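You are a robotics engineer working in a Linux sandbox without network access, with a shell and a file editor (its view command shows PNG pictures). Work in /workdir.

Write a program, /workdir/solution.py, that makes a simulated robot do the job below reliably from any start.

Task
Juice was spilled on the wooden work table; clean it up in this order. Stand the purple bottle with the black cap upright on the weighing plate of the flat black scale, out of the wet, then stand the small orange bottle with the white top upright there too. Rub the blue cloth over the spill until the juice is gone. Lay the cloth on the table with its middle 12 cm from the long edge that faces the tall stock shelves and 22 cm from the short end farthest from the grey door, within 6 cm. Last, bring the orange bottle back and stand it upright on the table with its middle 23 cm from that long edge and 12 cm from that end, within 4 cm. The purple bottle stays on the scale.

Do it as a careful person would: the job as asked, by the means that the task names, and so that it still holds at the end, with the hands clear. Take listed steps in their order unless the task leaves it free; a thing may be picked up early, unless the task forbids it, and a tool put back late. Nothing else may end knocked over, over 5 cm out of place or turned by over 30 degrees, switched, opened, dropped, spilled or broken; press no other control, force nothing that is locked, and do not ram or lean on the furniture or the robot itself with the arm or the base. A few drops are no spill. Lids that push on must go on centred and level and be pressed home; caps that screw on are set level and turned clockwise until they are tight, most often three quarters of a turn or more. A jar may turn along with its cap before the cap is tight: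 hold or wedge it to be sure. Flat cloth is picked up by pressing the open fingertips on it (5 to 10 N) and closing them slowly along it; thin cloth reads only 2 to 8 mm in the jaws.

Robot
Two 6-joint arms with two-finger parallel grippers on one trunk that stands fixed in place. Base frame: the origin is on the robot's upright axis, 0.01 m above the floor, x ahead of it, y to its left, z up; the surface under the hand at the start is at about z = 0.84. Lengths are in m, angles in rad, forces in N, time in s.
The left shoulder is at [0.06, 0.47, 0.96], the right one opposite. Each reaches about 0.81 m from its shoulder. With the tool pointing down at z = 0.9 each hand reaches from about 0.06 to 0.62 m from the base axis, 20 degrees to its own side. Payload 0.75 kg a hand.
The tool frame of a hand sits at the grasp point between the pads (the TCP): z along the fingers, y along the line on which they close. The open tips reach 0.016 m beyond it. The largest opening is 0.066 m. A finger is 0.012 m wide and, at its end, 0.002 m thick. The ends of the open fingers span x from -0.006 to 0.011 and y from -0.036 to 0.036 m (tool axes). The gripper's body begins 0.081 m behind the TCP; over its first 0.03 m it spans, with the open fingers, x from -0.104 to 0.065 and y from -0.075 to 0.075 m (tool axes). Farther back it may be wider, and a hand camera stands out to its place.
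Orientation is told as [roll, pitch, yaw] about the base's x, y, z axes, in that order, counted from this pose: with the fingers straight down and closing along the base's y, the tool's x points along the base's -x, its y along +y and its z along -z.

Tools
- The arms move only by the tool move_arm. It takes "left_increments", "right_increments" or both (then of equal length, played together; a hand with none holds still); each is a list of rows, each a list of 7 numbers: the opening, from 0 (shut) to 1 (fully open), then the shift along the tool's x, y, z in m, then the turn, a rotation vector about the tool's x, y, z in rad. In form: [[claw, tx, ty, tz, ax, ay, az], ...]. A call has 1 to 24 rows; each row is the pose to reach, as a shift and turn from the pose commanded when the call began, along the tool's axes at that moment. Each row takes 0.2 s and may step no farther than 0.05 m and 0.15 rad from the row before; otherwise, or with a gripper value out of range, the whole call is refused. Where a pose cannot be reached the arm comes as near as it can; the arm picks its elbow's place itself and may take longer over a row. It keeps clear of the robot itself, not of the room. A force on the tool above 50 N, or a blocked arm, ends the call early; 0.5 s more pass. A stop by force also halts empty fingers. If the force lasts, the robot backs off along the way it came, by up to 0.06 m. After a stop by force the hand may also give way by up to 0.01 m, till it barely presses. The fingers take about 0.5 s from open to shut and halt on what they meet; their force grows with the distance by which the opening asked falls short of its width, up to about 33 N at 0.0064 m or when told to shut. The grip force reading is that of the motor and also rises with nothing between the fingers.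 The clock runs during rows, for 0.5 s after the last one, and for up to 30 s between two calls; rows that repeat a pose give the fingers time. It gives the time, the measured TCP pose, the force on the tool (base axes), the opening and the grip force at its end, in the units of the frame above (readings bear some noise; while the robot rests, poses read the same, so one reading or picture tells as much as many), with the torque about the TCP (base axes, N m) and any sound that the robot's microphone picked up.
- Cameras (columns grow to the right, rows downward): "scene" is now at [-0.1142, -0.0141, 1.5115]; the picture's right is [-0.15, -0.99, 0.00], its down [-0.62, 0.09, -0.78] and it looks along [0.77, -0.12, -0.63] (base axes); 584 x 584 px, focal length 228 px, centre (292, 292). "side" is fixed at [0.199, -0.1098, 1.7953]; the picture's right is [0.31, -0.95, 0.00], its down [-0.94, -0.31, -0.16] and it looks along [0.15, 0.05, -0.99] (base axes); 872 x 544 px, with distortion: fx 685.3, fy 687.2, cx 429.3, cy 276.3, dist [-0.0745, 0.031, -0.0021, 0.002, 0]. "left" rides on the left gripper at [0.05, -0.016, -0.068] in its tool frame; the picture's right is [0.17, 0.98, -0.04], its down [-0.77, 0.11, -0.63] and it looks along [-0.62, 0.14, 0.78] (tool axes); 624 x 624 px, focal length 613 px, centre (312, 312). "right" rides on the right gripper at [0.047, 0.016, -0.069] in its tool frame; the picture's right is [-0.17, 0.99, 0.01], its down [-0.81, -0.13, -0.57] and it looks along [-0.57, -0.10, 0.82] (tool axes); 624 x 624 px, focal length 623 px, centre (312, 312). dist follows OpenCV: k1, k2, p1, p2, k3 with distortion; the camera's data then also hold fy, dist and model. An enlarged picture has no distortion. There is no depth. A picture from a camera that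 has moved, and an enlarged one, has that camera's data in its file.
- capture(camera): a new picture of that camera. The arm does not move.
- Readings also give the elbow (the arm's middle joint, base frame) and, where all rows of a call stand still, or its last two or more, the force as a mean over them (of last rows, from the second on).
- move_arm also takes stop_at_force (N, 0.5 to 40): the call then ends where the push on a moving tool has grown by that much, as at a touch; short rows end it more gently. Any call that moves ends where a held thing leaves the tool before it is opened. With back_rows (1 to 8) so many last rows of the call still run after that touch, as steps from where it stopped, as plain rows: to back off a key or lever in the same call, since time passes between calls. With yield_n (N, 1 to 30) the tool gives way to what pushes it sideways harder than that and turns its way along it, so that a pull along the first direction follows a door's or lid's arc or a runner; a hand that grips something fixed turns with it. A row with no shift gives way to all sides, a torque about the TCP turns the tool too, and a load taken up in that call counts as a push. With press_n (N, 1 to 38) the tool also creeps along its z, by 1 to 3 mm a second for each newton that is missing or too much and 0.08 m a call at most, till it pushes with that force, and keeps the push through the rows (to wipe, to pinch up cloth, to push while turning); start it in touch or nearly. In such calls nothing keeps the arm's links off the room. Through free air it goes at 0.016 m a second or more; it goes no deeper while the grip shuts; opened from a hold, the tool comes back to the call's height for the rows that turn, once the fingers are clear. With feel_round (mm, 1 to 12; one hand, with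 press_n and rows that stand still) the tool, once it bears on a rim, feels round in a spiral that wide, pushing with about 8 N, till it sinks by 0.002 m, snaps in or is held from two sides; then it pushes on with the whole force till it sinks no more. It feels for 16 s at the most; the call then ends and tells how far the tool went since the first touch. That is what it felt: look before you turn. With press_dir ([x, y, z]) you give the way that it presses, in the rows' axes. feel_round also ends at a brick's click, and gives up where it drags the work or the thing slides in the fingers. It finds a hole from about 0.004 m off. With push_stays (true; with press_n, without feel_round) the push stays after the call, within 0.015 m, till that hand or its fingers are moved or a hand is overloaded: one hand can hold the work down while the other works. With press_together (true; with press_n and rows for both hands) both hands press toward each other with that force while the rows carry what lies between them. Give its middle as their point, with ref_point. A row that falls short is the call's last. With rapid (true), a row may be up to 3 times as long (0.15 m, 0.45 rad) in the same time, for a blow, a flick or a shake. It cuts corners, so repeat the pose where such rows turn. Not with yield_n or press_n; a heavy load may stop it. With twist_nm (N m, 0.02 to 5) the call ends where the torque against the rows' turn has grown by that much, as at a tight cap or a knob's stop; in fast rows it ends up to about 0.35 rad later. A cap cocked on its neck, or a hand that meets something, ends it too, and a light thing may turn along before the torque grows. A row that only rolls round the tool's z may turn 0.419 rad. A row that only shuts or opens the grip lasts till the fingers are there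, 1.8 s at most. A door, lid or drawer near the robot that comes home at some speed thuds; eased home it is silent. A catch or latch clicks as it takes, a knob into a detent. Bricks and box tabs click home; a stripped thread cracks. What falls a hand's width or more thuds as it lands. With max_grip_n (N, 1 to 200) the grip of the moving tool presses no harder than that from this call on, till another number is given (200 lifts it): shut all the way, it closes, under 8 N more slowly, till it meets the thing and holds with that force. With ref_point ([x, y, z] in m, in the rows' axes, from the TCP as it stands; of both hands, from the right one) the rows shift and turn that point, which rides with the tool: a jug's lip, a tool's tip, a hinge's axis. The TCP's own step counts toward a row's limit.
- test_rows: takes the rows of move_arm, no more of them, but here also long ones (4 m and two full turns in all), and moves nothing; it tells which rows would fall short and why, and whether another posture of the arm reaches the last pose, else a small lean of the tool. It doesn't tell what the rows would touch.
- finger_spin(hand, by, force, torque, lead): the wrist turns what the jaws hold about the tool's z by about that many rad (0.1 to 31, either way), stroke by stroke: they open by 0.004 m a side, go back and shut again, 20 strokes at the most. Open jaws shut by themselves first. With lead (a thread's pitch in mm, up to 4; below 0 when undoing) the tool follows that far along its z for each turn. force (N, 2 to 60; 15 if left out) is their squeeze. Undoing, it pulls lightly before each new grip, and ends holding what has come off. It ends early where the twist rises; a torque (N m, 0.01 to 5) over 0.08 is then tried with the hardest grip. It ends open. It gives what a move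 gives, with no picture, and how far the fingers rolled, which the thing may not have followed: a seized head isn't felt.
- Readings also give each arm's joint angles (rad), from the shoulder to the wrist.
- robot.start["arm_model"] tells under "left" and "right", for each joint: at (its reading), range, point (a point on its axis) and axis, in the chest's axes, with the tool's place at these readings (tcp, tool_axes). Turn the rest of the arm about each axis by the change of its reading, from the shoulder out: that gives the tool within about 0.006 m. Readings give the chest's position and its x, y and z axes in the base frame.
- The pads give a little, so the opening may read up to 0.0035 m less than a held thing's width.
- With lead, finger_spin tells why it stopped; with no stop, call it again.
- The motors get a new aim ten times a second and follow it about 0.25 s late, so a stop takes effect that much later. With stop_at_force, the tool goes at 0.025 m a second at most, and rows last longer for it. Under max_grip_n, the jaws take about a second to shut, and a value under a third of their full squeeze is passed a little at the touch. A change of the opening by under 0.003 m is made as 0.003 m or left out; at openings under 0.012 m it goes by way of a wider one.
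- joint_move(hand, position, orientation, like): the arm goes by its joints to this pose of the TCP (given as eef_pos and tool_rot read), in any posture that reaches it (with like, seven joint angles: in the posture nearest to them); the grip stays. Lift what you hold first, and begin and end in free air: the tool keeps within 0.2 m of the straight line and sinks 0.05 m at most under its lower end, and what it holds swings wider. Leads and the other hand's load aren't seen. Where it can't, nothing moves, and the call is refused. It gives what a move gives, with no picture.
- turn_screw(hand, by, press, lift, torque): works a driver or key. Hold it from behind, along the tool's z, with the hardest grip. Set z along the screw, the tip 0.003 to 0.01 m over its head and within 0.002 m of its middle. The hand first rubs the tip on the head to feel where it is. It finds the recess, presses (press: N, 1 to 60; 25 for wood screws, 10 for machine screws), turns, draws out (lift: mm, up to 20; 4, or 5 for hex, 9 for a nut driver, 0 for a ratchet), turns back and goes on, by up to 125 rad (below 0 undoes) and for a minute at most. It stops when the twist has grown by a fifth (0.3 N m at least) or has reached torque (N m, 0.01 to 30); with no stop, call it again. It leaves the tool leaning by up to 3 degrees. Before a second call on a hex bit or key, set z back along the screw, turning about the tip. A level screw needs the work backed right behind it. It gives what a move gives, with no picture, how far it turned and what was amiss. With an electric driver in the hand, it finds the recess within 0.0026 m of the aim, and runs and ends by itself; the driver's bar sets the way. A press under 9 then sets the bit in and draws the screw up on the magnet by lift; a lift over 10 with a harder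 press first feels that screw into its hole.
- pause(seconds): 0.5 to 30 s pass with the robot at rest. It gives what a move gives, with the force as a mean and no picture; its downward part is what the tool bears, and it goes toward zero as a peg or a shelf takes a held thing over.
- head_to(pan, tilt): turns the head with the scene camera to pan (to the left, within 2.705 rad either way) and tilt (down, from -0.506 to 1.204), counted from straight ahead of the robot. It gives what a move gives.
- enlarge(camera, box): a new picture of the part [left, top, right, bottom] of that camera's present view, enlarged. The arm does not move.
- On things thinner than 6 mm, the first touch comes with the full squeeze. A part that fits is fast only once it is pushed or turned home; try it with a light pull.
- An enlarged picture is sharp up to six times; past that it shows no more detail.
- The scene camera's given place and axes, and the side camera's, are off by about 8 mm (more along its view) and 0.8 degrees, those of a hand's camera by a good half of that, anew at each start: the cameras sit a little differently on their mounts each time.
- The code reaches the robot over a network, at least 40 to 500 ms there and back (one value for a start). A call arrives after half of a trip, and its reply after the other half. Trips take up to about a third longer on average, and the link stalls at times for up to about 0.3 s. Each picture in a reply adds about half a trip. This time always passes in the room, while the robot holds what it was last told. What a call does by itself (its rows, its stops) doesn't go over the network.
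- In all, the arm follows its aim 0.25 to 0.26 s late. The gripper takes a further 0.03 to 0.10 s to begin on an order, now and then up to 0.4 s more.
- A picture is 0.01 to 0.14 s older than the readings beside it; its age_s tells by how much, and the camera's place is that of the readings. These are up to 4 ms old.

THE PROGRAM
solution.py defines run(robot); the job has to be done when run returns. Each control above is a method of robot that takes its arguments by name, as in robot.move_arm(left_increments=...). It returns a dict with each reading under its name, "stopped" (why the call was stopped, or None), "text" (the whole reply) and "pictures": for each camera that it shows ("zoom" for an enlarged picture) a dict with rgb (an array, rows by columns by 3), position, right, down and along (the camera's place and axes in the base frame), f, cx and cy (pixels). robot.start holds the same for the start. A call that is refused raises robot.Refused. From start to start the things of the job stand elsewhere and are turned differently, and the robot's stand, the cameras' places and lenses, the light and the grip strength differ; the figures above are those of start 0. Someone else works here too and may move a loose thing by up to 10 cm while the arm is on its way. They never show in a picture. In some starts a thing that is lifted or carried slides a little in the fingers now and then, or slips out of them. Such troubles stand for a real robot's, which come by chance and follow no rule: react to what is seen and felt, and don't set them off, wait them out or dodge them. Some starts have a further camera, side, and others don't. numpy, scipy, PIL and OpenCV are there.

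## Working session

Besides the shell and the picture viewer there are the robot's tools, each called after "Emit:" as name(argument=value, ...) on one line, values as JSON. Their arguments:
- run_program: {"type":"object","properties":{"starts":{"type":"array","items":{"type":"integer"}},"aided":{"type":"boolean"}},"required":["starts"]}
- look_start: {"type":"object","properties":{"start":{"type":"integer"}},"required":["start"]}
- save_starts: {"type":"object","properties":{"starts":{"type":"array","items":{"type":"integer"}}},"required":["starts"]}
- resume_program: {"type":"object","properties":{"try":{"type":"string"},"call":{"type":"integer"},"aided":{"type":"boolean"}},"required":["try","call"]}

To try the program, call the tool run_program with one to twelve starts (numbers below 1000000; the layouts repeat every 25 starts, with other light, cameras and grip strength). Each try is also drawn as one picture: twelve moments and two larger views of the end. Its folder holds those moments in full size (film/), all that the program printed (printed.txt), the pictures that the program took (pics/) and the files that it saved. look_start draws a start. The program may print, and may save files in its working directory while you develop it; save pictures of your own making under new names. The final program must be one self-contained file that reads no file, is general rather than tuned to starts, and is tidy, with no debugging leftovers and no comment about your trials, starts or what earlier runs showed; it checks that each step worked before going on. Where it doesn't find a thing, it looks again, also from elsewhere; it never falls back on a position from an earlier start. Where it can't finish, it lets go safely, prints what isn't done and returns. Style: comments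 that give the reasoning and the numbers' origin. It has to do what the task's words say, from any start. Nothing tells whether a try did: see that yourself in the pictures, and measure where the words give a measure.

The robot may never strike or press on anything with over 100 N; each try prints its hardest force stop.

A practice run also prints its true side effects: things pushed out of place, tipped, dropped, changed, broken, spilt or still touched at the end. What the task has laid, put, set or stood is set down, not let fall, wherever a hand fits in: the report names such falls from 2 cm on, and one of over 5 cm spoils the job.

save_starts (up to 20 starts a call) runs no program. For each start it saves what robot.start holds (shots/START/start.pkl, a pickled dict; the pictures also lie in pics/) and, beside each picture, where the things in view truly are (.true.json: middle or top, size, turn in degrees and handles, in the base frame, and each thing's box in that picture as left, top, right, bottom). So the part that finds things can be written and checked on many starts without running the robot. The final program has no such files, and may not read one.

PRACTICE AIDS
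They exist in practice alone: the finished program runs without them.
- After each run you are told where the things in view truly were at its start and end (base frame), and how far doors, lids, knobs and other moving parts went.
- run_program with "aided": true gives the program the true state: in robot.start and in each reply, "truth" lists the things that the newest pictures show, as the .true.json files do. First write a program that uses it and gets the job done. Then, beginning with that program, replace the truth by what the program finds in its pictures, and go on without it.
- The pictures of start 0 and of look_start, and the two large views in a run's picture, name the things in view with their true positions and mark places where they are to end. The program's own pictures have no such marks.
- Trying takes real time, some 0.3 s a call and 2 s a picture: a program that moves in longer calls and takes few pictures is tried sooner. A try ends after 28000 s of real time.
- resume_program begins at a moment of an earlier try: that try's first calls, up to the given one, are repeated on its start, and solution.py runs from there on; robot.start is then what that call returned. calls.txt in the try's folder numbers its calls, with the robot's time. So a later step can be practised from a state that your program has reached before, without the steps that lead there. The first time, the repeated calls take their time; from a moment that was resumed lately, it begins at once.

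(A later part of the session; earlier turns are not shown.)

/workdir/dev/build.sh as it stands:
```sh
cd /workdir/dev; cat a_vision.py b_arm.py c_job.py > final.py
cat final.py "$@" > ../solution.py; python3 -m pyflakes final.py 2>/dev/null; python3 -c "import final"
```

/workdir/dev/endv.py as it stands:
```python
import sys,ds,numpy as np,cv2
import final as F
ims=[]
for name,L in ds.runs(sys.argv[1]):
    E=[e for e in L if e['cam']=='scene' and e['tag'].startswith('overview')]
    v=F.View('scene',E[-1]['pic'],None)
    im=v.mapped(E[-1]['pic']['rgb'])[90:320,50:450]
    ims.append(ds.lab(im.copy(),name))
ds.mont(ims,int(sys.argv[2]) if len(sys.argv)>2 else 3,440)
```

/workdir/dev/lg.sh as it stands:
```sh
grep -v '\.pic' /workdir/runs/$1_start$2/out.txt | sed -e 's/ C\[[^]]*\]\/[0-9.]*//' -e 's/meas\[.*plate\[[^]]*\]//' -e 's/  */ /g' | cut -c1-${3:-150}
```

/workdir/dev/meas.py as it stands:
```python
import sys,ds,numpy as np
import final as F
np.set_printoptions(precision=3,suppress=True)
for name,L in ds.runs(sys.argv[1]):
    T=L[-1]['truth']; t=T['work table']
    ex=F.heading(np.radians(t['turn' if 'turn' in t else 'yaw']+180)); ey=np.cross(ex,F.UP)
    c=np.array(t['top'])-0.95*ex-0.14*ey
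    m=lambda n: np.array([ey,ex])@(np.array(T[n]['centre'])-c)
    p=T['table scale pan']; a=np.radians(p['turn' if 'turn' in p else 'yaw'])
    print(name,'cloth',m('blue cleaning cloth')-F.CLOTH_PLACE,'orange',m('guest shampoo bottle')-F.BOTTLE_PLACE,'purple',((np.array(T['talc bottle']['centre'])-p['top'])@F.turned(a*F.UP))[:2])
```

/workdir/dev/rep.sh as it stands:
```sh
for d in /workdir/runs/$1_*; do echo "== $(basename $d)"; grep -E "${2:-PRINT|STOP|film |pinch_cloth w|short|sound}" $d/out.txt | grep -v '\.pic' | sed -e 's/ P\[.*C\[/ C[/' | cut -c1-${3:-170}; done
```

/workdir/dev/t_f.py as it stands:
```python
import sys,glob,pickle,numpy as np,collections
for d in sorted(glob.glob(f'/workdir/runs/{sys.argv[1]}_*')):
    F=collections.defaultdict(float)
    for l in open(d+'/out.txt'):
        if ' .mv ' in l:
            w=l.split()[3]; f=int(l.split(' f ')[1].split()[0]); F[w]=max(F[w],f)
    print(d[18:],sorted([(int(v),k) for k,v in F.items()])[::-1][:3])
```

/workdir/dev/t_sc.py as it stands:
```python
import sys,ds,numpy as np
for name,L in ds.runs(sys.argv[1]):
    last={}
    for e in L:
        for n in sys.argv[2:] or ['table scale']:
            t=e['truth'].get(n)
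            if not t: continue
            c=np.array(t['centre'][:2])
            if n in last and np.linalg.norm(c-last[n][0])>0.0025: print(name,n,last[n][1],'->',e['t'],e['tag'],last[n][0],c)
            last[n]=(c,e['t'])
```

Emit:
run_program(starts=[100,102,106,109], aided=true)

```text
start 100: the program ran to its end; ended at 329 s after 242 calls; force stops 0; side effects: none; picture: runs/030_start100/film.png
truly, at the start (base frame, m): talc bottle middle [0.333, -0.033, 0.898], turned 146.0 degrees; table scale pan top [0.441, -0.231, 0.858], turned -176.0 degrees; guest shampoo bottle middle [0.49, 0.207, 0.877], turned -144.0 degrees; blue cleaning cloth middle [0.574, 0.022, 0.841], its own corners [[0.646, 0.103, 0.841], [0.499, 0.093, 0.841], [0.505, -0.054, 0.841], [0.652, -0.044, 0.841]], 100% lying open; work table top [1.224, 0.285, 0.84], turned -174.0 degrees; talc cap middle [0.333, -0.033, 0.95], turned 146.0 degrees; table scale tare button middle [0.379, -0.131, 0.859], slid to -0.0 (shut 0.0, open 0.002); table scale middle [0.44, -0.213, 0.849], turned -176.0 degrees; guest shampoo flip top middle [0.489, 0.208, 0.919], turned to -0.0 degrees (shut 0.0, open 150.0)
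truly, at the end (base frame, m): talc bottle middle [0.469, -0.252, 0.916], turned 46.0 degrees; table scale pan top [0.441, -0.231, 0.858], turned -176.0 degrees; guest shampoo bottle middle [0.399, -0.208, 0.895], turned 159.0 degrees; blue cleaning cloth middle [0.574, 0.022, 0.841], its own corners [[0.646, 0.103, 0.841], [0.499, 0.093, 0.842], [0.505, -0.054, 0.841], [0.652, -0.044, 0.841]], 100% lying open; work table top [1.224, 0.285, 0.84], turned -174.0 degrees; talc cap middle [0.469, -0.252, 0.968], turned 46.0 degrees; guest shampoo flip top middle [0.399, -0.207, 0.937], turned to -0.0 degrees (shut 0.0, open 150.0); table scale middle [0.44, -0.213, 0.849], turned -176.0 degrees; table scale tare button middle [0.379, -0.131, 0.859], slid to -0.0 (shut 0.0, open 0.002)
truly, parts that move: table scale tare button slides from 0 (shut) to 2 (open) mm: -0 at the start, -0 to -0 on the way, -0 at the end; guest shampoo flip top turns from 0 (shut) to 150 (open) degrees: -0 at the start, -0 to -0 on the way, -0 at the end; plasters drawer slides from 0 (shut) to 272 (open) mm: 0 at the start, 0 to 0 on the way, 0 at the end; water softener tap turns from 0 (shut) to 90 (open) degrees: 0 at the start, 0 to 0 on the way, 0 at the end; nail care drawer slides from 0 (shut) to 272 (open) mm: 0 at the start, 0 to 0 on the way, 0 at the end
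tipped
tipped
ok

start 102: the program ran to its end; ended at 261 s after 190 calls; force stops 0; side effects: table shampoo tipped; picture: runs/030_start102/film.png
truly, at the start (base frame, m): talc bottle middle [0.436, -0.09, 0.907], turned 90.0 degrees; table scale pan top [0.459, -0.276, 0.867], turned 175.0 degrees; guest shampoo bottle middle [0.5, 0.088, 0.886], turned 79.0 degrees; blue cleaning cloth middle [0.594, -0.035, 0.85], its own corners [[0.673, 0.038, 0.85], [0.526, 0.042, 0.85], [0.518, -0.105, 0.85], [0.665, -0.109, 0.85]], 100% lying open; work table top [1.267, 0.164, 0.849], turned -180.0 degrees; talc cap middle [0.436, -0.09, 0.959], turned 90.0 degrees; guest shampoo flip top middle [0.501, 0.088, 0.928], turned to -0.0 degrees (shut 0.0, open 150.0); table scale tare button middle [0.412, -0.167, 0.868], slid to -0.0 (shut 0.0, open 0.002); table scale middle [0.46, -0.258, 0.858], turned 175.0 degrees
truly, at the end (base frame, m): talc bottle middle [0.478, -0.301, 0.925], turned 90.0 degrees; table scale pan top [0.459, -0.276, 0.867], turned 175.0 degrees; guest shampoo bottle middle [0.44, -0.13, 0.865], turned 82.0 degrees; blue cleaning cloth middle [0.596, -0.044, 0.85], its own corners [[0.669, 0.034, 0.85], [0.522, 0.026, 0.851], [0.525, -0.112, 0.85], [0.67, -0.113, 0.851]], 100% lying open; work table top [1.267, 0.164, 0.849], turned -180.0 degrees; talc cap middle [0.478, -0.301, 0.977], turned 90.0 degrees; table scale middle [0.46, -0.258, 0.858], turned 175.0 degrees; table scale tare button middle [0.412, -0.167, 0.868], slid to -0.0 (shut 0.0, open 0.002); guest shampoo flip top middle [0.481, -0.136, 0.863], turned to 0.0 degrees (shut 0.0, open 150.0)
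truly, parts that move: guest shampoo flip top turns from 0 (shut) to 150 (open) degrees: -0 at the start, -0 to -0 on the way, 0 at the end; table scale tare button slides from 0 (shut) to 2 (open) mm: -0 at the start, -0 to -0 on the way, -0 at the end; plasters drawer slides from 0 (shut) to 272 (open) mm: 0 at the start, 0 to 0 on the way, 0 at the end; water softener tap turns from 0 (shut) to 90 (open) degrees: 0 at the start, 0 to 0 on the way, 0 at the end
tipped
Trying again: the purple bottle may have been moved
tipped
Traceback (most recent call last):
  File "solution.py", line 1348, in

start 106: the program ran to its end; ended at 386 s after 290 calls; force stops 0; side effects: none; picture: runs/030_start106/film.png
truly, at the start (base frame, m): talc bottle middle [0.453, -0.085, 0.908], turned -44.0 degrees; table scale pan top [0.426, -0.268, 0.868], turned -178.0 degrees; guest shampoo bottle middle [0.519, 0.127, 0.887], turned -108.0 degrees; blue cleaning cloth middle [0.582, -0.054, 0.851], its own corners [[0.664, 0.015, 0.851], [0.518, 0.026, 0.851], [0.503, -0.12, 0.851], [0.65, -0.131, 0.851]], 100% lying open; work table top [1.263, 0.112, 0.85], turned 177.0 degrees; talc cap middle [0.453, -0.085, 0.96], turned -44.0 degrees; table scale tare button middle [0.367, -0.166, 0.869], slid to -0.0 (shut 0.0, open 0.002); table scale middle [0.426, -0.25, 0.859], turned -178.0 degrees; guest shampoo flip top middle [0.518, 0.127, 0.929], turned to -0.0 degrees (shut 0.0, open 150.0)
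truly, at the end (base frame, m): talc bottle middle [0.457, -0.296, 0.926], turned -48.0 degrees; table scale pan top [0.426, -0.268, 0.868], turned -178.0 degrees; guest shampoo bottle middle [0.386, -0.251, 0.905], turned -65.0 degrees; blue cleaning cloth middle [0.59, -0.055, 0.851], its own corners [[0.668, 0.017, 0.851], [0.531, 0.019, 0.851], [0.512, -0.12, 0.851], [0.658, -0.127, 0.851]], 100% lying open; work table top [1.263, 0.112, 0.85], turned 177.0 degrees; talc cap middle [0.457, -0.296, 0.978], turned -48.0 degrees; guest shampoo flip top middle [0.385, -0.251, 0.947], turned to -0.0 degrees (shut 0.0, open 150.0); table scale middle [0.426, -0.25, 0.859], turned -178.0 degrees; table scale tare button middle [0.367, -0.166, 0.869], slid to -0.0 (shut 0.0, open 0.002)
truly, parts that move: table scale tare button slides from 0 (shut) to 2 (open) mm: -0 at the start, -0 to -0 on the way, -0 at the end; guest shampoo flip top turns from 0 (shut) to 150 (open) degrees: -0 at the start, -0 to -0 on the way, -0 at the end; water softener tap turns from 0 (shut) to 90 (open) degrees: 0 at the start, 0 to 0 on the way, 0 at the end
tipped
Trying again: the purple bottle may have been moved
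tipped
Trying again: the orange bottle isn't between the fingers
ok

start 109: the program ran to its end; ended at 431 s after 248 calls; force stops 0; side effects: none; picture: runs/030_start109/film.png
truly, at the start (base frame, m): talc bottle middle [0.443, -0.096, 0.913], turned -120.0 degrees; table scale pan top [0.43, -0.288, 0.873], turned 171.0 degrees; guest shampoo bottle middle [0.569, 0.11, 0.892], turned 51.0 degrees; blue cleaning cloth middle [0.612, -0.081, 0.856], its own corners [[0.698, -0.016, 0.856], [0.552, 0.003, 0.856], [0.528, -0.142, 0.856], [0.675, -0.162, 0.856]], 100% lying open; work table top [1.302, 0.044, 0.855], turned 174.0 degrees; talc cap middle [0.443, -0.096, 0.965], turned -120.0 degrees; table scale tare button middle [0.392, -0.176, 0.874], slid to -0.0 (shut 0.0, open 0.002); table scale middle [0.433, -0.27, 0.864], turned 171.0 degrees; guest shampoo flip top middle [0.569, 0.109, 0.934], turned to -0.0 degrees (shut 0.0, open 150.0)
truly, at the end (base frame, m): talc bottle middle [0.451, -0.314, 0.931], turned -169.0 degrees; table scale pan top [0.43, -0.288, 0.873], turned 171.0 degrees; guest shampoo bottle middle [0.397, -0.26, 0.91], turned -29.0 degrees; blue cleaning cloth middle [0.612, -0.081, 0.856], its own corners [[0.698, -0.016, 0.856], [0.552, 0.003, 0.856], [0.528, -0.142, 0.856], [0.675, -0.162, 0.856]], 100% lying open; work table top [1.302, 0.044, 0.855], turned 174.0 degrees; talc cap middle [0.451, -0.314, 0.983], turned -169.0 degrees; guest shampoo flip top middle [0.397, -0.261, 0.952], turned to -0.0 degrees (shut 0.0, open 150.0); table scale middle [0.433, -0.27, 0.864], turned 171.0 degrees; table scale tare button middle [0.392, -0.176, 0.874], slid to -0.0 (shut 0.0, open 0.002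)
truly, parts that move: table scale tare button slides from 0 (shut) to 2 (open) mm: -0 at the start, -0 to -0 on the way, -0 at the end; guest shampoo flip top turns from 0 (shut) to 150 (open) degrees: -0 at the start, -0 to -0 on the way, -0 at the end; water softener tap turns from 0 (shut) to 90 (open) degrees: 0 at the start, 0 to 0 on the way, 0 at the end
tipped
tipped
Trying again: stopped in row 6 (left hand): the held thing left the to
Trying again: stopped in row 13 (left hand): the held thing left the t
Trying again: the arm fell short of a pose
ok
```

```bash
cd /workdir/dev && sh lg.sh 030 109 | sed 's/ P\[[^]]*\]\/0//' | grep -B5 "Trying again" | cut -c1-130; sh lg.sh 030 106 | sed 's/ P\[[^]]*\]\/0//' | grep -B5 "isn't between" | cut -c1-130; python3 t_f.py 030; sh build.sh d_debug.py
```

```text
 203.0 .mv l trim<close_on<raise_bottle 1 [0.416 0.059 0.874] f 13 w 0.0659 O[0.415 0.033 0.843]/97 
 205.6 .mv l touch_down<close_on<raise_bottle 8 [0.418 0.057 0.869] f 14 w 0.0659 O[0.415 0.033 0.843]/97 
 207.4 .mv l touch_down<close_on<raise_bottle 4 [0.418 0.058 0.869] f 9 w 0.0659 O[0.415 0.033 0.843]/97 
 210.5 .mv l close_on<raise_bottle<stand 1 [0.416 0.057 0.869] f 8 w 0.0209 O[0.416 0.033 0.843]/97 
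 212.9 .mv l glide<raise_bottle<stand 24 [0.418 0.053 0.896] f 15 w 0.0 O[0.411 0.016 0.849]/95 STOP stopped in row 6 (left ha
 212.9 PRINT Trying again: stopped in row 6 (left hand): the held thing left the tool; the commanded pose is now the measured one
--
 241.9 .mv l trim<close_on<raise_bottle 1 [0.415 0.042 0.871] f 6 w 0.0659 O[0.410 0.016 0.846]/97 
 244.5 .mv l touch_down<close_on<raise_bottle 8 [0.417 0.04 0.869] f 12 w 0.0659 O[0.410 0.016 0.846]/97 
 246.3 .mv l touch_down<close_on<raise_bottle 4 [0.417 0.04 0.869] f 9 w 0.0659 O[0.410 0.016 0.846]/97 
 249.5 .mv l close_on<raise_bottle<stand 1 [0.415 0.039 0.869] f 8 w 0.0212 O[0.413 0.015 0.847]/97 
 253.5 .mv l glide<raise_bottle<stand 24 [ 0.42 -0.039 0.895] f 16 w 0.0 O[0.422 -0.050 0.847]/97 STOP stopped in row 13 (left
 253.5 PRINT Trying again: stopped in row 13 (left hand): the held thing left the tool; the commanded pose is now the measured one
--
 297.2 .mv r glide<raise_bottle<stand 11 [0.372 0.006 0.904] f 23 w 0.0191 O[0.359 0.028 0.881]/90 
 299.9 .mv r touch_down<let_go<raise_bottle 8 [0.371 0.004 0.872] f 33 w 0.0191 O[0.359 0.025 0.847]/96 
 301.7 .mv r touch_down<let_go<raise_bottle 4 [0.372 0.004 0.872] f 32 w 0.0191 O[0.359 0.025 0.847]/97 
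 303.7 .mv r work_fingers<let_go<raise_bottle 5 [0.37 0.005 0.872] f 2 w 0.0659 O[0.359 0.025 0.847]/96 
 305.9 .mv r rise<let_go<raise_bottle 6 [ 0.357 -0.018 0.999] f 7 w 0.0659 O[0.359 0.025 0.847]/96 ['right hand out of reach, 
 305.9 PRINT Trying again: the arm fell short of a pose
 282.6 .mv r home_in<raise_bottle<stand 4 [0.353 0.008 0.932] f 7 w 0.0658 O[0.372 -0.017 0.838]/97 
 282.6 fit_bottle right foot[0.348 0.017 0.868] axis[ 0.5 -0.87 -0.02] wrist[-0.03 0.08 0.02] m=0.63
 285.7 .mv r glide<close_on<raise_bottle 10 [ 0.381 -0.042 0.877] f 8 w 0.0658 O[0.372 -0.017 0.838]/97 
 286.6 .mv r close_on<raise_bottle<stand 1 [ 0.381 -0.042 0.877] f 8 w 0.0658 O[0.372 -0.017 0.838]/97 
 286.6 fit_bottle right foot[0.348 0.022 0.876] axis[ 0.54 -0.84 -0.04] wrist[-0.06 0.09 -0.05] m=0.12
 286.6 PRINT Trying again: the orange bottle isn't between the fingers
start100 [(37, 'glide<raise_bottle<stand'), (33, 'rise<let_go<free_hands'), (31, 'move_bottle<stand<clear_purple')]
start102 [(31, 'move_bottle<stand<clear_purple'), (31, 'glide<raise_bottle<stand'), (29, 'rise<let_go<free_hands')]
start106 [(32, 'trim<close_on<raise_bottle'), (31, 'trim<close_on<move_bottle'), (31, 'move_bottle<stand<clear_purple')]
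start109 [(34, 'rise<let_go<free_hands'), (34, 'move_bottle<stand<clear_purple'), (34, 'glide<raise_bottle<stand')]
```

```bash
cd /workdir/dev && sh build.sh d_debug.py && tail -3 ../solution.py && ls ../runs | tail -2
```

```text
    try: _run(_Spy(robot))
    except Exception: print(_tb.format_exc())
    finally: _pk.dump(_LOG[-250:],open('log.pkl','wb')); _pk.dump((robot.start.get('arm_model'),_MV),open('mv.pkl','wb'))
030_start106
030_start109
```

Emit:
run_program(starts=[103,132,133,134,135,136,137,138,139,150], aided=true)

```text
start 103: the program ran to its end; ended at 346 s after 251 calls; force stops 0; side effects: none; picture: runs/031_start103/film.png
truly, at the start (base frame, m): talc bottle middle [0.306, 0.005, 0.914], turned -107.0 degrees; table scale pan top [0.404, -0.221, 0.874], turned 178.0 degrees; guest shampoo bottle middle [0.36, 0.28, 0.893], turned 155.0 degrees; blue cleaning cloth middle [0.546, 0.03, 0.857], its own corners [[0.623, 0.105, 0.857], [0.476, 0.106, 0.857], [0.471, -0.041, 0.857], [0.619, -0.042, 0.857]], 100% lying open; work table top [1.214, 0.243, 0.856], turned -179.0 degrees; talc cap middle [0.306, 0.005, 0.966], turned -107.0 degrees; table scale tare button middle [0.353, -0.114, 0.875], slid to -0.0 (shut 0.0, open 0.002); guest shampoo flip top middle [0.361, 0.281, 0.935], turned to -0.0 degrees (shut 0.0, open 150.0); table scale middle [0.404, -0.203, 0.865], turned 178.0 degrees
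truly, at the end (base frame, m): talc bottle middle [0.432, -0.248, 0.932], turned -141.0 degrees; table scale pan top [0.404, -0.221, 0.874], turned 177.0 degrees; guest shampoo bottle middle [0.389, 0.142, 0.893], turned 130.0 degrees; blue cleaning cloth middle [0.482, 0.244, 0.859], its own corners [[0.555, 0.289, 0.859], [0.431, 0.289, 0.857], [0.397, 0.228, 0.857], [0.521, 0.157, 0.857]], 77% lying open; work table top [1.214, 0.243, 0.856], turned -179.0 degrees; talc cap middle [0.432, -0.248, 0.984], turned -141.0 degrees; table scale middle [0.404, -0.203, 0.865], turned 177.0 degrees; guest shampoo flip top middle [0.39, 0.142, 0.935], turned to -0.0 degrees (shut 0.0, open 150.0); table scale tare button middle [0.353, -0.114, 0.875], slid to -0.0 (shut 0.0, open 0.002)
truly, parts that move: table scale tare button slides from 0 (shut) to 2 (open) mm: -0 at the start, -0 to -0 on the way, -0 at the end; guest shampoo flip top turns from 0 (shut) to 150 (open) degrees: -0 at the start, -0 to -0 on the way, -0 at the end; plasters drawer slides from 0 (shut) to 272 (open) mm: 0 at the start, 0 to 0 on the way, 0 at the end; water softener tap turns from 0 (shut) to 90 (open) degrees: 0 at the start, 0 to 0 on the way, 0 at the end; nail care drawer slides from 0 (shut) to 272 (open) mm: 0 at the start, 0 to 0 on the way, 0 at the end
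The job is done.

start 132: the program ran to its end; ended at 286 s after 214 calls; force stops 0; side effects: none; picture: runs/031_start132/film.png
truly, at the start (base frame, m): talc bottle middle [0.433, -0.058, 0.903], turned 110.0 degrees; table scale pan top [0.392, -0.273, 0.863], turned -176.0 degrees; guest shampoo bottle middle [0.301, 0.191, 0.882], turned 171.0 degrees; blue cleaning cloth middle [0.544, -0.024, 0.846], its own corners [[0.622, 0.05, 0.846], [0.475, 0.053, 0.846], [0.468, -0.094, 0.846], [0.615, -0.097, 0.846]], 100% lying open; work table top [1.215, 0.179, 0.845], turned -180.0 degrees; guest shampoo flip top middle [0.302, 0.192, 0.924], turned to -0.0 degrees (shut 0.0, open 150.0); talc cap middle [0.433, -0.058, 0.955], turned 110.0 degrees; table scale tare button middle [0.33, -0.172, 0.864], slid to -0.0 (shut 0.0, open 0.002); table scale middle [0.391, -0.255, 0.854], turned -176.0 degrees
truly, at the end (base frame, m): talc bottle middle [0.416, -0.297, 0.921], turned 88.0 degrees; table scale pan top [0.392, -0.273, 0.863], turned -176.0 degrees; guest shampoo bottle middle [0.388, 0.083, 0.882], turned 159.0 degrees; blue cleaning cloth middle [0.473, 0.19, 0.85], its own corners [[0.51, 0.267, 0.846], [0.385, 0.2, 0.846], [0.431, 0.135, 0.857], [0.555, 0.159, 0.846]], 72% lying open; work table top [1.215, 0.179, 0.845], turned -180.0 degrees; talc cap middle [0.416, -0.297, 0.973], turned 88.0 degrees; table scale middle [0.391, -0.255, 0.854], turned -176.0 degrees; table scale tare button middle [0.33, -0.172, 0.864], slid to -0.0 (shut 0.0, open 0.002); guest shampoo flip top middle [0.389, 0.084, 0.924], turned to -0.0 degrees (shut 0.0, open 150.0)
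truly, parts that move: guest shampoo flip top turns from 0 (shut) to 150 (open) degrees: -0 at the start, -0 to -0 on the way, -0 at the end; table scale tare button slides from 0 (shut) to 2 (open) mm: -0 at the start, -0 to -0 on the way, -0 at the end; water softener tap turns from 0 (shut) to 90 (open) degrees: 0 at the start, 0 to 0 on the way, 0 at the end
The job is done.

start 133: the program ran to its end; ended at 339 s after 250 calls; force stops 0; side effects: none; picture: runs/031_start133/film.png
truly, at the start (base frame, m): talc bottle middle [0.298, 0.043, 0.903], turned 2.0 degrees; table scale pan top [0.38, -0.247, 0.863], turned 180.0 degrees; guest shampoo bottle middle [0.385, 0.248, 0.881], turned 65.0 degrees; blue cleaning cloth middle [0.541, -0.024, 0.845], its own corners [[0.621, 0.047, 0.845], [0.474, 0.055, 0.845], [0.462, -0.092, 0.845], [0.61, -0.1, 0.845]], 100% lying open; work table top [1.218, 0.156, 0.845], turned 178.0 degrees; talc cap middle [0.298, 0.043, 0.955], turned 2.0 degrees; table scale tare button middle [0.325, -0.143, 0.864], slid to -0.0 (shut 0.0, open 0.002); guest shampoo flip top middle [0.386, 0.248, 0.923], turned to -0.0 degrees (shut 0.0, open 150.0); table scale middle [0.38, -0.229, 0.854], turned 180.0 degrees; water softener tap middle [0.77, -0.17, 1.08], turned to 0.0 degrees (shut 0.0, open 90.0)
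truly, at the end (base frame, m): talc bottle middle [0.407, -0.277, 0.921], turned -35.0 degrees; table scale pan top [0.38, -0.247, 0.863], turned 180.0 degrees; guest shampoo bottle middle [0.39, 0.098, 0.881], turned 42.0 degrees; blue cleaning cloth middle [0.472, 0.202, 0.851], its own corners [[0.513, 0.282, 0.846], [0.411, 0.257, 0.847], [0.396, 0.152, 0.847], [0.541, 0.141, 0.846]], 79% lying open; work table top [1.218, 0.156, 0.845], turned 178.0 degrees; talc cap middle [0.407, -0.277, 0.973], turned -35.0 degrees; table scale middle [0.38, -0.229, 0.854], turned 180.0 degrees; table scale tare button middle [0.325, -0.143, 0.864], slid to -0.0 (shut 0.0, open 0.002); guest shampoo flip top middle [0.391, 0.097, 0.923], turned to -0.0 degrees (shut 0.0, open 150.0)
truly, parts that move: table scale tare button slides from 0 (shut) to 2 (open) mm: -0 at the start, -0 to -0 on the way, -0 at the end; guest shampoo flip top turns from 0 (shut) to 150 (open) degrees: -0 at the start, -0 to -0 on the way, -0 at the end; water softener tap turns from 0 (shut) to 90 (open) degrees: 0 at the start, 0 to 0 on the way, 0 at the end; plasters drawer slides from 0 (shut) to 272 (open) mm: 0 at the start, 0 to 0 on the way, 0 at the end
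The job is done.

start 134: the program ran to its end; ended at 402 s after 255 calls; force stops 0; side effects: none; picture: runs/031_start134/film.png
truly, at the start (base frame, m): talc bottle middle [0.443, -0.096, 0.913], turned -120.0 degrees; table scale pan top [0.43, -0.288, 0.873], turned 171.0 degrees; guest shampoo bottle middle [0.569, 0.11, 0.892], turned 51.0 degrees; blue cleaning cloth middle [0.612, -0.081, 0.856], its own corners [[0.698, -0.016, 0.856], [0.552, 0.003, 0.856], [0.528, -0.142, 0.856], [0.675, -0.162, 0.856]], 100% lying open; work table top [1.302, 0.044, 0.855], turned 174.0 degrees; talc cap middle [0.443, -0.096, 0.965], turned -120.0 degrees; table scale tare button middle [0.392, -0.176, 0.874], slid to -0.0 (shut 0.0, open 0.002); table scale middle [0.433, -0.27, 0.864], turned 171.0 degrees; guest shampoo flip top middle [0.569, 0.109, 0.934], turned to -0.0 degrees (shut 0.0, open 150.0)
truly, at the end (base frame, m): talc bottle middle [0.452, -0.314, 0.931], turned -142.0 degrees; table scale pan top [0.43, -0.288, 0.873], turned 171.0 degrees; guest shampoo bottle middle [0.469, 0.048, 0.892], turned 27.0 degrees; blue cleaning cloth middle [0.585, 0.15, 0.865], its own corners [[0.632, 0.102, 0.856], [0.57, 0.198, 0.856], [0.555, 0.09, 0.864], [0.643, 0.175, 0.881]], 45% lying open; work table top [1.302, 0.044, 0.855], turned 174.0 degrees; talc cap middle [0.452, -0.314, 0.983], turned -142.0 degrees; table scale middle [0.433, -0.27, 0.864], turned 171.0 degrees; table scale tare button middle [0.392, -0.176, 0.874], slid to -0.0 (shut 0.0, open 0.002)
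truly, parts that move: table scale tare button slides from 0 (shut) to 2 (open) mm: -0 at the start, -0 to -0 on the way, -0 at the end; guest shampoo flip top turns from 0 (shut) to 150 (open) degrees: -0 at the start, -0 to -0 on the way, -0 at the end; water softener tap turns from 0 (shut) to 90 (open) degrees: 0 at the start, 0 to 0 on the way, 0 at the end
The job is done.

start 135: the program ran to its end; ended at 359 s after 268 calls; force stops 0; side effects: none; picture: runs/031_start135/film.png
truly, at the start (base frame, m): talc bottle middle [0.43, -0.112, 0.915], turned 107.0 degrees; table scale pan top [0.436, -0.295, 0.875], turned -172.0 degrees; guest shampoo bottle middle [0.367, 0.247, 0.894], turned 110.0 degrees; blue cleaning cloth middle [0.563, -0.042, 0.858], its own corners [[0.639, 0.034, 0.858], [0.491, 0.032, 0.858], [0.49, -0.115, 0.858], [0.637, -0.113, 0.858]], 100% lying open; work table top [1.227, 0.184, 0.857], turned -178.0 degrees; guest shampoo flip top middle [0.368, 0.248, 0.936], turned to -0.0 degrees (shut 0.0, open 150.0); talc cap middle [0.43, -0.112, 0.967], turned 107.0 degrees; table scale tare button middle [0.367, -0.2, 0.876], slid to -0.0 (shut 0.0, open 0.002)
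truly, at the end (base frame, m): talc bottle middle [0.467, -0.323, 0.933], turned 86.0 degrees; table scale pan top [0.436, -0.295, 0.875], turned -172.0 degrees; guest shampoo bottle middle [0.408, 0.059, 0.894], turned 91.0 degrees; blue cleaning cloth middle [0.49, 0.175, 0.864], its own corners [[0.494, 0.246, 0.858], [0.458, 0.2, 0.858], [0.45, 0.164, 0.858], [0.495, 0.11, 0.858]], 33% lying open; work table top [1.227, 0.184, 0.857], turned -178.0 degrees; talc cap middle [0.467, -0.323, 0.985], turned 86.0 degrees; table scale middle [0.433, -0.277, 0.866], turned -172.0 degrees; table scale tare button middle [0.367, -0.2, 0.876], slid to -0.0 (shut 0.0, open 0.002); guest shampoo flip top middle [0.41, 0.059, 0.936], turned to -0.0 degrees (shut 0.0, open 150.0)
truly, parts that move: guest shampoo flip top turns from 0 (shut) to 150 (open) degrees: -0 at the start, -0 to -0 on the way, -0 at the end; table scale tare button slides from 0 (shut) to 2 (open) mm: -0 at the start, -0 to -0 on the way, -0 at the end; water softener tap turns from 0 (shut) to 90 (open) degrees: 0 at the start, 0 to 0 on the way, 0 at the end; plasters drawer slides from 0 (shut) to 272 (open) mm: 0 at the start, 0 to 0 on the way, 0 at the end
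The job is done.

start 136: the program ran to its end; ended at 300 s after 220 calls; force stops 0; side effects: none; picture: runs/031_start136/film.png
truly, at the start (base frame, m): talc bottle middle [0.284, 0.021, 0.904], turned 17.0 degrees; table scale pan top [0.403, -0.228, 0.864], turned -175.0 degrees; guest shampoo bottle middle [0.338, 0.225, 0.883], turned -22.0 degrees; blue cleaning cloth middle [0.536, 0.003, 0.847], its own corners [[0.609, 0.081, 0.847], [0.462, 0.075, 0.847], [0.464, -0.072, 0.847], [0.612, -0.066, 0.847]], 100% lying open; work table top [1.193, 0.248, 0.846], turned -176.0 degrees; talc cap middle [0.284, 0.021, 0.956], turned 17.0 degrees; guest shampoo flip top middle [0.337, 0.224, 0.924], turned to -0.0 degrees (shut 0.0, open 150.0); table scale tare button middle [0.34, -0.129, 0.865], slid to -0.0 (shut 0.0, open 0.002); table scale middle [0.402, -0.21, 0.855], turned -175.0 degrees
truly, at the end (base frame, m): talc bottle middle [0.433, -0.253, 0.922], turned -19.0 degrees; table scale pan top [0.403, -0.228, 0.864], turned -175.0 degrees; guest shampoo bottle middle [0.373, 0.099, 0.883], turned -36.0 degrees; blue cleaning cloth middle [0.468, 0.212, 0.849], its own corners [[0.543, 0.272, 0.847], [0.398, 0.263, 0.85], [0.389, 0.193, 0.847], [0.518, 0.129, 0.847]], 85% lying open; work table top [1.193, 0.248, 0.846], turned -176.0 degrees; talc cap middle [0.433, -0.253, 0.974], turned -19.0 degrees; table scale middle [0.402, -0.21, 0.855], turned -175.0 degrees; guest shampoo flip top middle [0.372, 0.098, 0.924], turned to -0.0 degrees (shut 0.0, open 150.0); table scale tare button middle [0.34, -0.129, 0.865], slid to -0.0 (shut 0.0, open 0.002)
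truly, parts that move: guest shampoo flip top turns from 0 (shut) to 150 (open) degrees: -0 at the start, -0 to -0 on the way, -0 at the end; table scale tare button slides from 0 (shut) to 2 (open) mm: -0 at the start, -0 to -0 on the way, -0 at the end; water softener tap turns from 0 (shut) to 90 (open) degrees: 0 at the start, 0 to 0 on the way, 0 at the end; plasters drawer slides from 0 (shut) to 272 (open) mm: 0 at the start, 0 to 0 on the way, 0 at the end
The job is done.

start 137: the program ran to its end; ended at 381 s after 255 calls; force stops 0; side effects: none; picture: runs/031_start137/film.png
truly, at the start (base frame, m): talc bottle middle [0.417, -0.082, 0.917], turned -57.0 degrees; table scale pan top [0.388, -0.256, 0.877], turned -178.0 degrees; guest shampoo bottle middle [0.424, 0.185, 0.896], turned -161.0 degrees; blue cleaning cloth middle [0.555, -0.03, 0.86], its own corners [[0.638, 0.04, 0.86], [0.491, 0.051, 0.86], [0.475, -0.095, 0.86], [0.622, -0.107, 0.86]], 100% lying open; work table top [1.237, 0.134, 0.859], turned 177.0 degrees; guest shampoo flip top middle [0.424, 0.186, 0.937], turned to -0.0 degrees (shut 0.0, open 150.0); talc cap middle [0.417, -0.082, 0.969], turned -57.0 degrees; table scale tare button middle [0.329, -0.154, 0.878], slid to -0.0 (shut 0.0, open 0.002); table scale middle [0.387, -0.238, 0.868], turned -178.0 degrees
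truly, at the end (base frame, m): talc bottle middle [0.413, -0.281, 0.935], turned -76.0 degrees; table scale pan top [0.388, -0.256, 0.877], turned -178.0 degrees; guest shampoo bottle middle [0.404, 0.088, 0.896], turned 179.0 degrees; blue cleaning cloth middle [0.503, 0.189, 0.867], its own corners [[0.558, 0.196, 0.86], [0.43, 0.218, 0.86], [0.455, 0.163, 0.86], [0.544, 0.132, 0.86]], 44% lying open; work table top [1.237, 0.134, 0.859], turned 177.0 degrees; talc cap middle [0.413, -0.281, 0.987], turned -76.0 degrees; table scale middle [0.387, -0.238, 0.868], turned -178.0 degrees; table scale tare button middle [0.329, -0.154, 0.878], slid to -0.0 (shut 0.0, open 0.002); guest shampoo flip top middle [0.404, 0.089, 0.937], turned to -0.0 degrees (shut 0.0, open 150.0)
truly, parts that move: guest shampoo flip top turns from 0 (shut) to 150 (open) degrees: -0 at the start, -0 to -0 on the way, -0 at the end; table scale tare button slides from 0 (shut) to 2 (open) mm: -0 at the start, -0 to -0 on the way, -0 at the end; water softener tap turns from 0 (shut) to 90 (open) degrees: 0 at the start, 0 to 0 on the way, 0 at the end; plasters drawer slides from 0 (shut) to 272 (open) mm: 0 at the start, 0 to 0 on the way, 0 at the end
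The job is done.

start 138: the program ran to its end; ended at 371 s after 254 calls; force stops 0; side effects: none; picture: runs/031_start138/film.png
truly, at the start (base frame, m): talc bottle middle [0.455, -0.103, 0.906], turned -161.0 degrees; table scale pan top [0.414, -0.281, 0.866], turned 176.0 degrees; guest shampoo bottle middle [0.435, 0.216, 0.885], turned -127.0 degrees; blue cleaning cloth middle [0.574, -0.064, 0.849], its own corners [[0.66, 0.0, 0.849], [0.514, 0.02, 0.849], [0.491, -0.126, 0.849], [0.637, -0.145, 0.849]], 100% lying open; work table top [1.264, 0.063, 0.848], turned 174.0 degrees; talc cap middle [0.455, -0.103, 0.958], turned -161.0 degrees; table scale tare button middle [0.366, -0.174, 0.867], slid to -0.0 (shut 0.0, open 0.002); guest shampoo flip top middle [0.434, 0.217, 0.926], turned to -0.0 degrees (shut 0.0, open 150.0); table scale middle [0.415, -0.263, 0.857], turned 176.0 degrees
truly, at the end (base frame, m): talc bottle middle [0.439, -0.308, 0.924], turned 179.0 degrees; table scale pan top [0.414, -0.281, 0.866], turned 176.0 degrees; guest shampoo bottle middle [0.43, 0.06, 0.885], turned -158.0 degrees; blue cleaning cloth middle [0.528, 0.164, 0.852], its own corners [[0.625, 0.156, 0.849], [0.504, 0.229, 0.849], [0.449, 0.203, 0.849], [0.508, 0.073, 0.849]], 81% lying open; work table top [1.264, 0.063, 0.848], turned 174.0 degrees; talc cap middle [0.439, -0.308, 0.976], turned 179.0 degrees; table scale middle [0.415, -0.263, 0.857], turned 176.0 degrees; table scale tare button middle [0.366, -0.174, 0.867], slid to -0.0 (shut 0.0, open 0.002); guest shampoo flip top middle [0.43, 0.061, 0.926], turned to -0.0 degrees (shut 0.0, open 150.0)
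truly, parts that move: table scale tare button slides from 0 (shut) to 2 (open) mm: -0 at the start, -0 to -0 on the way, -0 at the end; guest shampoo flip top turns from 0 (shut) to 150 (open) degrees: -0 at the start, -0 to -0 on the way, -0 at the end; water softener tap turns from 0 (shut) to 90 (open) degrees: 0 at the start, 0 to 0 on the way, 0 at the end; plasters drawer slides from 0 (shut) to 272 (open) mm: 0 at the start, 0 to 0 on the way, 0 at the end
The job is done.

start 139: the program ran to its end; ended at 411 s after 240 calls; force stops 0; side effects: none; picture: runs/031_start139/film.png
truly, at the start (base frame, m): talc bottle middle [0.328, -0.087, 0.903], turned 98.0 degrees; table scale pan top [0.399, -0.271, 0.863], turned -176.0 degrees; guest shampoo bottle middle [0.322, 0.27, 0.882], turned 87.0 degrees; blue cleaning cloth middle [0.545, -0.044, 0.846], its own corners [[0.622, 0.031, 0.846], [0.475, 0.032, 0.846], [0.47, -0.115, 0.846], [0.617, -0.116, 0.846]], 100% lying open; work table top [1.213, 0.168, 0.846], turned -179.0 degrees; talc cap middle [0.328, -0.087, 0.955], turned 98.0 degrees; table scale tare button middle [0.337, -0.171, 0.865], slid to -0.0 (shut 0.0, open 0.002); table scale middle [0.398, -0.253, 0.854], turned -176.0 degrees; guest shampoo flip top middle [0.323, 0.27, 0.924], turned to -0.0 degrees (shut 0.0, open 150.0); water softener middle [0.763, -0.237, 1.013], turned 138.0 degrees
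truly, at the end (base frame, m): talc bottle middle [0.425, -0.293, 0.921], turned 68.0 degrees; table scale pan top [0.399, -0.271, 0.863], turned -176.0 degrees; guest shampoo bottle middle [0.391, 0.06, 0.882], turned 84.0 degrees; blue cleaning cloth middle [0.482, 0.182, 0.852], its own corners [[0.547, 0.228, 0.846], [0.402, 0.235, 0.846], [0.452, 0.105, 0.849], [0.554, 0.186, 0.853]], 70% lying open; work table top [1.213, 0.168, 0.846], turned -179.0 degrees; talc cap middle [0.425, -0.293, 0.973], turned 68.0 degrees; table scale middle [0.398, -0.253, 0.854], turned -176.0 degrees; table scale tare button middle [0.337, -0.171, 0.865], slid to -0.0 (shut 0.0, open 0.002); guest shampoo flip top middle [0.392, 0.06, 0.924], turned to -0.0 degrees (shut 0.0, open 150.0)
truly, parts that move: table scale tare button slides from 0 (shut) to 2 (open) mm: -0 at the start, -0 to -0 on the way, -0 at the end; guest shampoo flip top turns from 0 (shut) to 150 (open) degrees: -0 at the start, -0 to -0 on the way, -0 at the end; plasters drawer slides from 0 (shut) to 272 (open) mm: 0 at the start, 0 to 0 on the way, 0 at the end; water softener tap turns from 0 (shut) to 90 (open) degrees: 0 at the start, 0 to 0 on the way, 0 at the end
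The job is done.

start 150: the program ran to its end; ended at 375 s after 255 calls; force stops 0; side effects: none; picture: runs/031_start150/film.png
truly, at the start (base frame, m): talc bottle middle [0.333, -0.033, 0.898], turned 146.0 degrees; table scale pan top [0.441, -0.231, 0.858], turned -176.0 degrees; guest shampoo bottle middle [0.49, 0.207, 0.877], turned -144.0 degrees; blue cleaning cloth middle [0.574, 0.022, 0.841], its own corners [[0.646, 0.103, 0.841], [0.499, 0.093, 0.841], [0.505, -0.054, 0.841], [0.652, -0.044, 0.841]], 100% lying open; work table top [1.224, 0.285, 0.84], turned -174.0 degrees; talc cap middle [0.333, -0.033, 0.95], turned 146.0 degrees; table scale tare button middle [0.379, -0.131, 0.859], slid to -0.0 (shut 0.0, open 0.002); table scale middle [0.44, -0.213, 0.849], turned -176.0 degrees; guest shampoo flip top middle [0.489, 0.208, 0.919], turned to -0.0 degrees (shut 0.0, open 150.0)
truly, at the end (base frame, m): talc bottle middle [0.466, -0.259, 0.916], turned 115.0 degrees; table scale pan top [0.441, -0.231, 0.858], turned -176.0 degrees; guest shampoo bottle middle [0.407, 0.119, 0.877], turned -166.0 degrees; blue cleaning cloth middle [0.478, 0.253, 0.846], its own corners [[0.414, 0.311, 0.841], [0.396, 0.242, 0.841], [0.511, 0.163, 0.841], [0.555, 0.3, 0.841]], 78% lying open; work table top [1.224, 0.285, 0.84], turned -174.0 degrees; talc cap middle [0.466, -0.259, 0.968], turned 115.0 degrees; table scale middle [0.44, -0.213, 0.849], turned -176.0 degrees; guest shampoo flip top middle [0.406, 0.12, 0.919], turned to -0.0 degrees (shut 0.0, open 150.0); table scale tare button middle [0.379, -0.131, 0.859], slid to -0.0 (shut 0.0, open 0.002)
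truly, parts that move: table scale tare button slides from 0 (shut) to 2 (open) mm: -0 at the start, -0 to -0 on the way, -0 at the end; guest shampoo flip top turns from 0 (shut) to 150 (open) degrees: -0 at the start, -0 to -0 on the way, -0 at the end; plasters drawer slides from 0 (shut) to 272 (open) mm: 0 at the start, 0 to 0 on the way, 0 at the end; water softener tap turns from 0 (shut) to 90 (open) degrees: 0 at the start, 0 to 0 on the way, 0 at the end
The job is done.
```

```bash
cd /workdir/dev && cp final.py final_031.py; python3 meas.py 031; sh rep.sh 031 "Trying|STOP|film |short|sound" 110 | tr '\n' ' ' | sed 's/==/\n/g'; echo; python3 t_sc.py 031; grep -h "kept=False" ../runs/031_*/out.txt | cut -c1-60; python3 t_f.py 031 | cut -c1-50; python3 endv.py 031
```

```text
031_start103 cloth [ 0.006 -0.002] orange [-0.003  0.003] purple [-0.029  0.025]
031_start132 cloth [ 0.009 -0.012] orange [0.006 0.003] purple [-0.022  0.026]
031_start133 cloth [ 0.    -0.017] orange [-0.003  0.005] purple [-0.027  0.03 ]
031_start134 cloth [-0.01   0.006] orange [-0.007  0.001] purple [-0.026  0.022]
031_start135 cloth [ 0.003 -0.007] orange [0.006 0.007] purple [-0.027  0.032]
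031_start136 cloth [0.005 0.004] orange [0.001 0.002] purple [-0.028  0.028]
031_start137 cloth [ 0.003 -0.006] orange [-0.     0.001] purple [-0.024  0.026]
031_start138 cloth [-0.004 -0.013] orange [0.    0.001] purple [-0.027  0.025]
031_start139 cloth [-0.007 -0.001] orange [0.004 0.006] purple [-0.024  0.024]
031_start150 cloth [-0.026 -0.015] orange [-0.01  0.  ] purple [-0.023  0.03 ]

 031_start103  259.7 film 2.5 C[0.387 0.232]/0.49 
 031_start132  159.3 .mv l work_fingers<pinch_cloth<wipe 22 [ 0.469 -0.013  0.864] f 4 w 0.0055  C[0.456 0.000]/0.6 STOP sto  217.5 film 2.6 C[0.388 0.195]/0.43  272.3 .mv r rise<let_go<free_hands 2 [0.368 0.051 1.068] f 18 w 0.0659  C[0.473 0.190]/0.72  ['right hand out 
 031_start133  270.1 film 2.7 C[0.388 0.217]/0.53 
 031_start134  308.3 film 2.2 C[0.497 0.153]/0.37 
 031_start135  261.5 film 3.3 C[0.394 0.186]/0.52 
 031_start136  236.4 film 2.5 C[0.380 0.223]/0.76 
 031_start137  274.6 film 2.6 C[0.407 0.209]/0.37 
 031_start138  294.2 film 2.2 C[0.436 0.182]/0.56 
 031_start139  317.3 film 2.8 C[0.381 0.203]/0.57 
 031_start150  288.2 film 3.1 C[0.394 0.242]/0.6 
  90.1 check_hold foot[0.014 0.    0.033] axis[-0.37  0.02 -
  93.2 check_hold foot[0.017 0.    0.041] axis[-0.37  0.02 -
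start103 [(31, 'travel<land_on_cloth<pinch_cloth')
start132 [(34, 'rise<let_go<free_hands'), (32, 'tr
start133 [(33, 'rise<let_go<free_hands'), (33, 'mo
start134 [(36, 'glide<set_down<carry'), (34, 'rise
start135 [(30, 'rise<let_go<free_hands'), (30, 'gl
start136 [(31, 'rub<wipe<clear_juice'), (30, 'pinc
start137 [(35, 'rise<let_go<free_hands'), (31, 'tr
start138 [(34, 'rise<let_go<free_hands'), (32, 'tr
start139 [(33, 'rise<let_go<free_hands'), (30, 'tr
start150 [(32, 'glide<carry<move_bottle'), (31, 't
```

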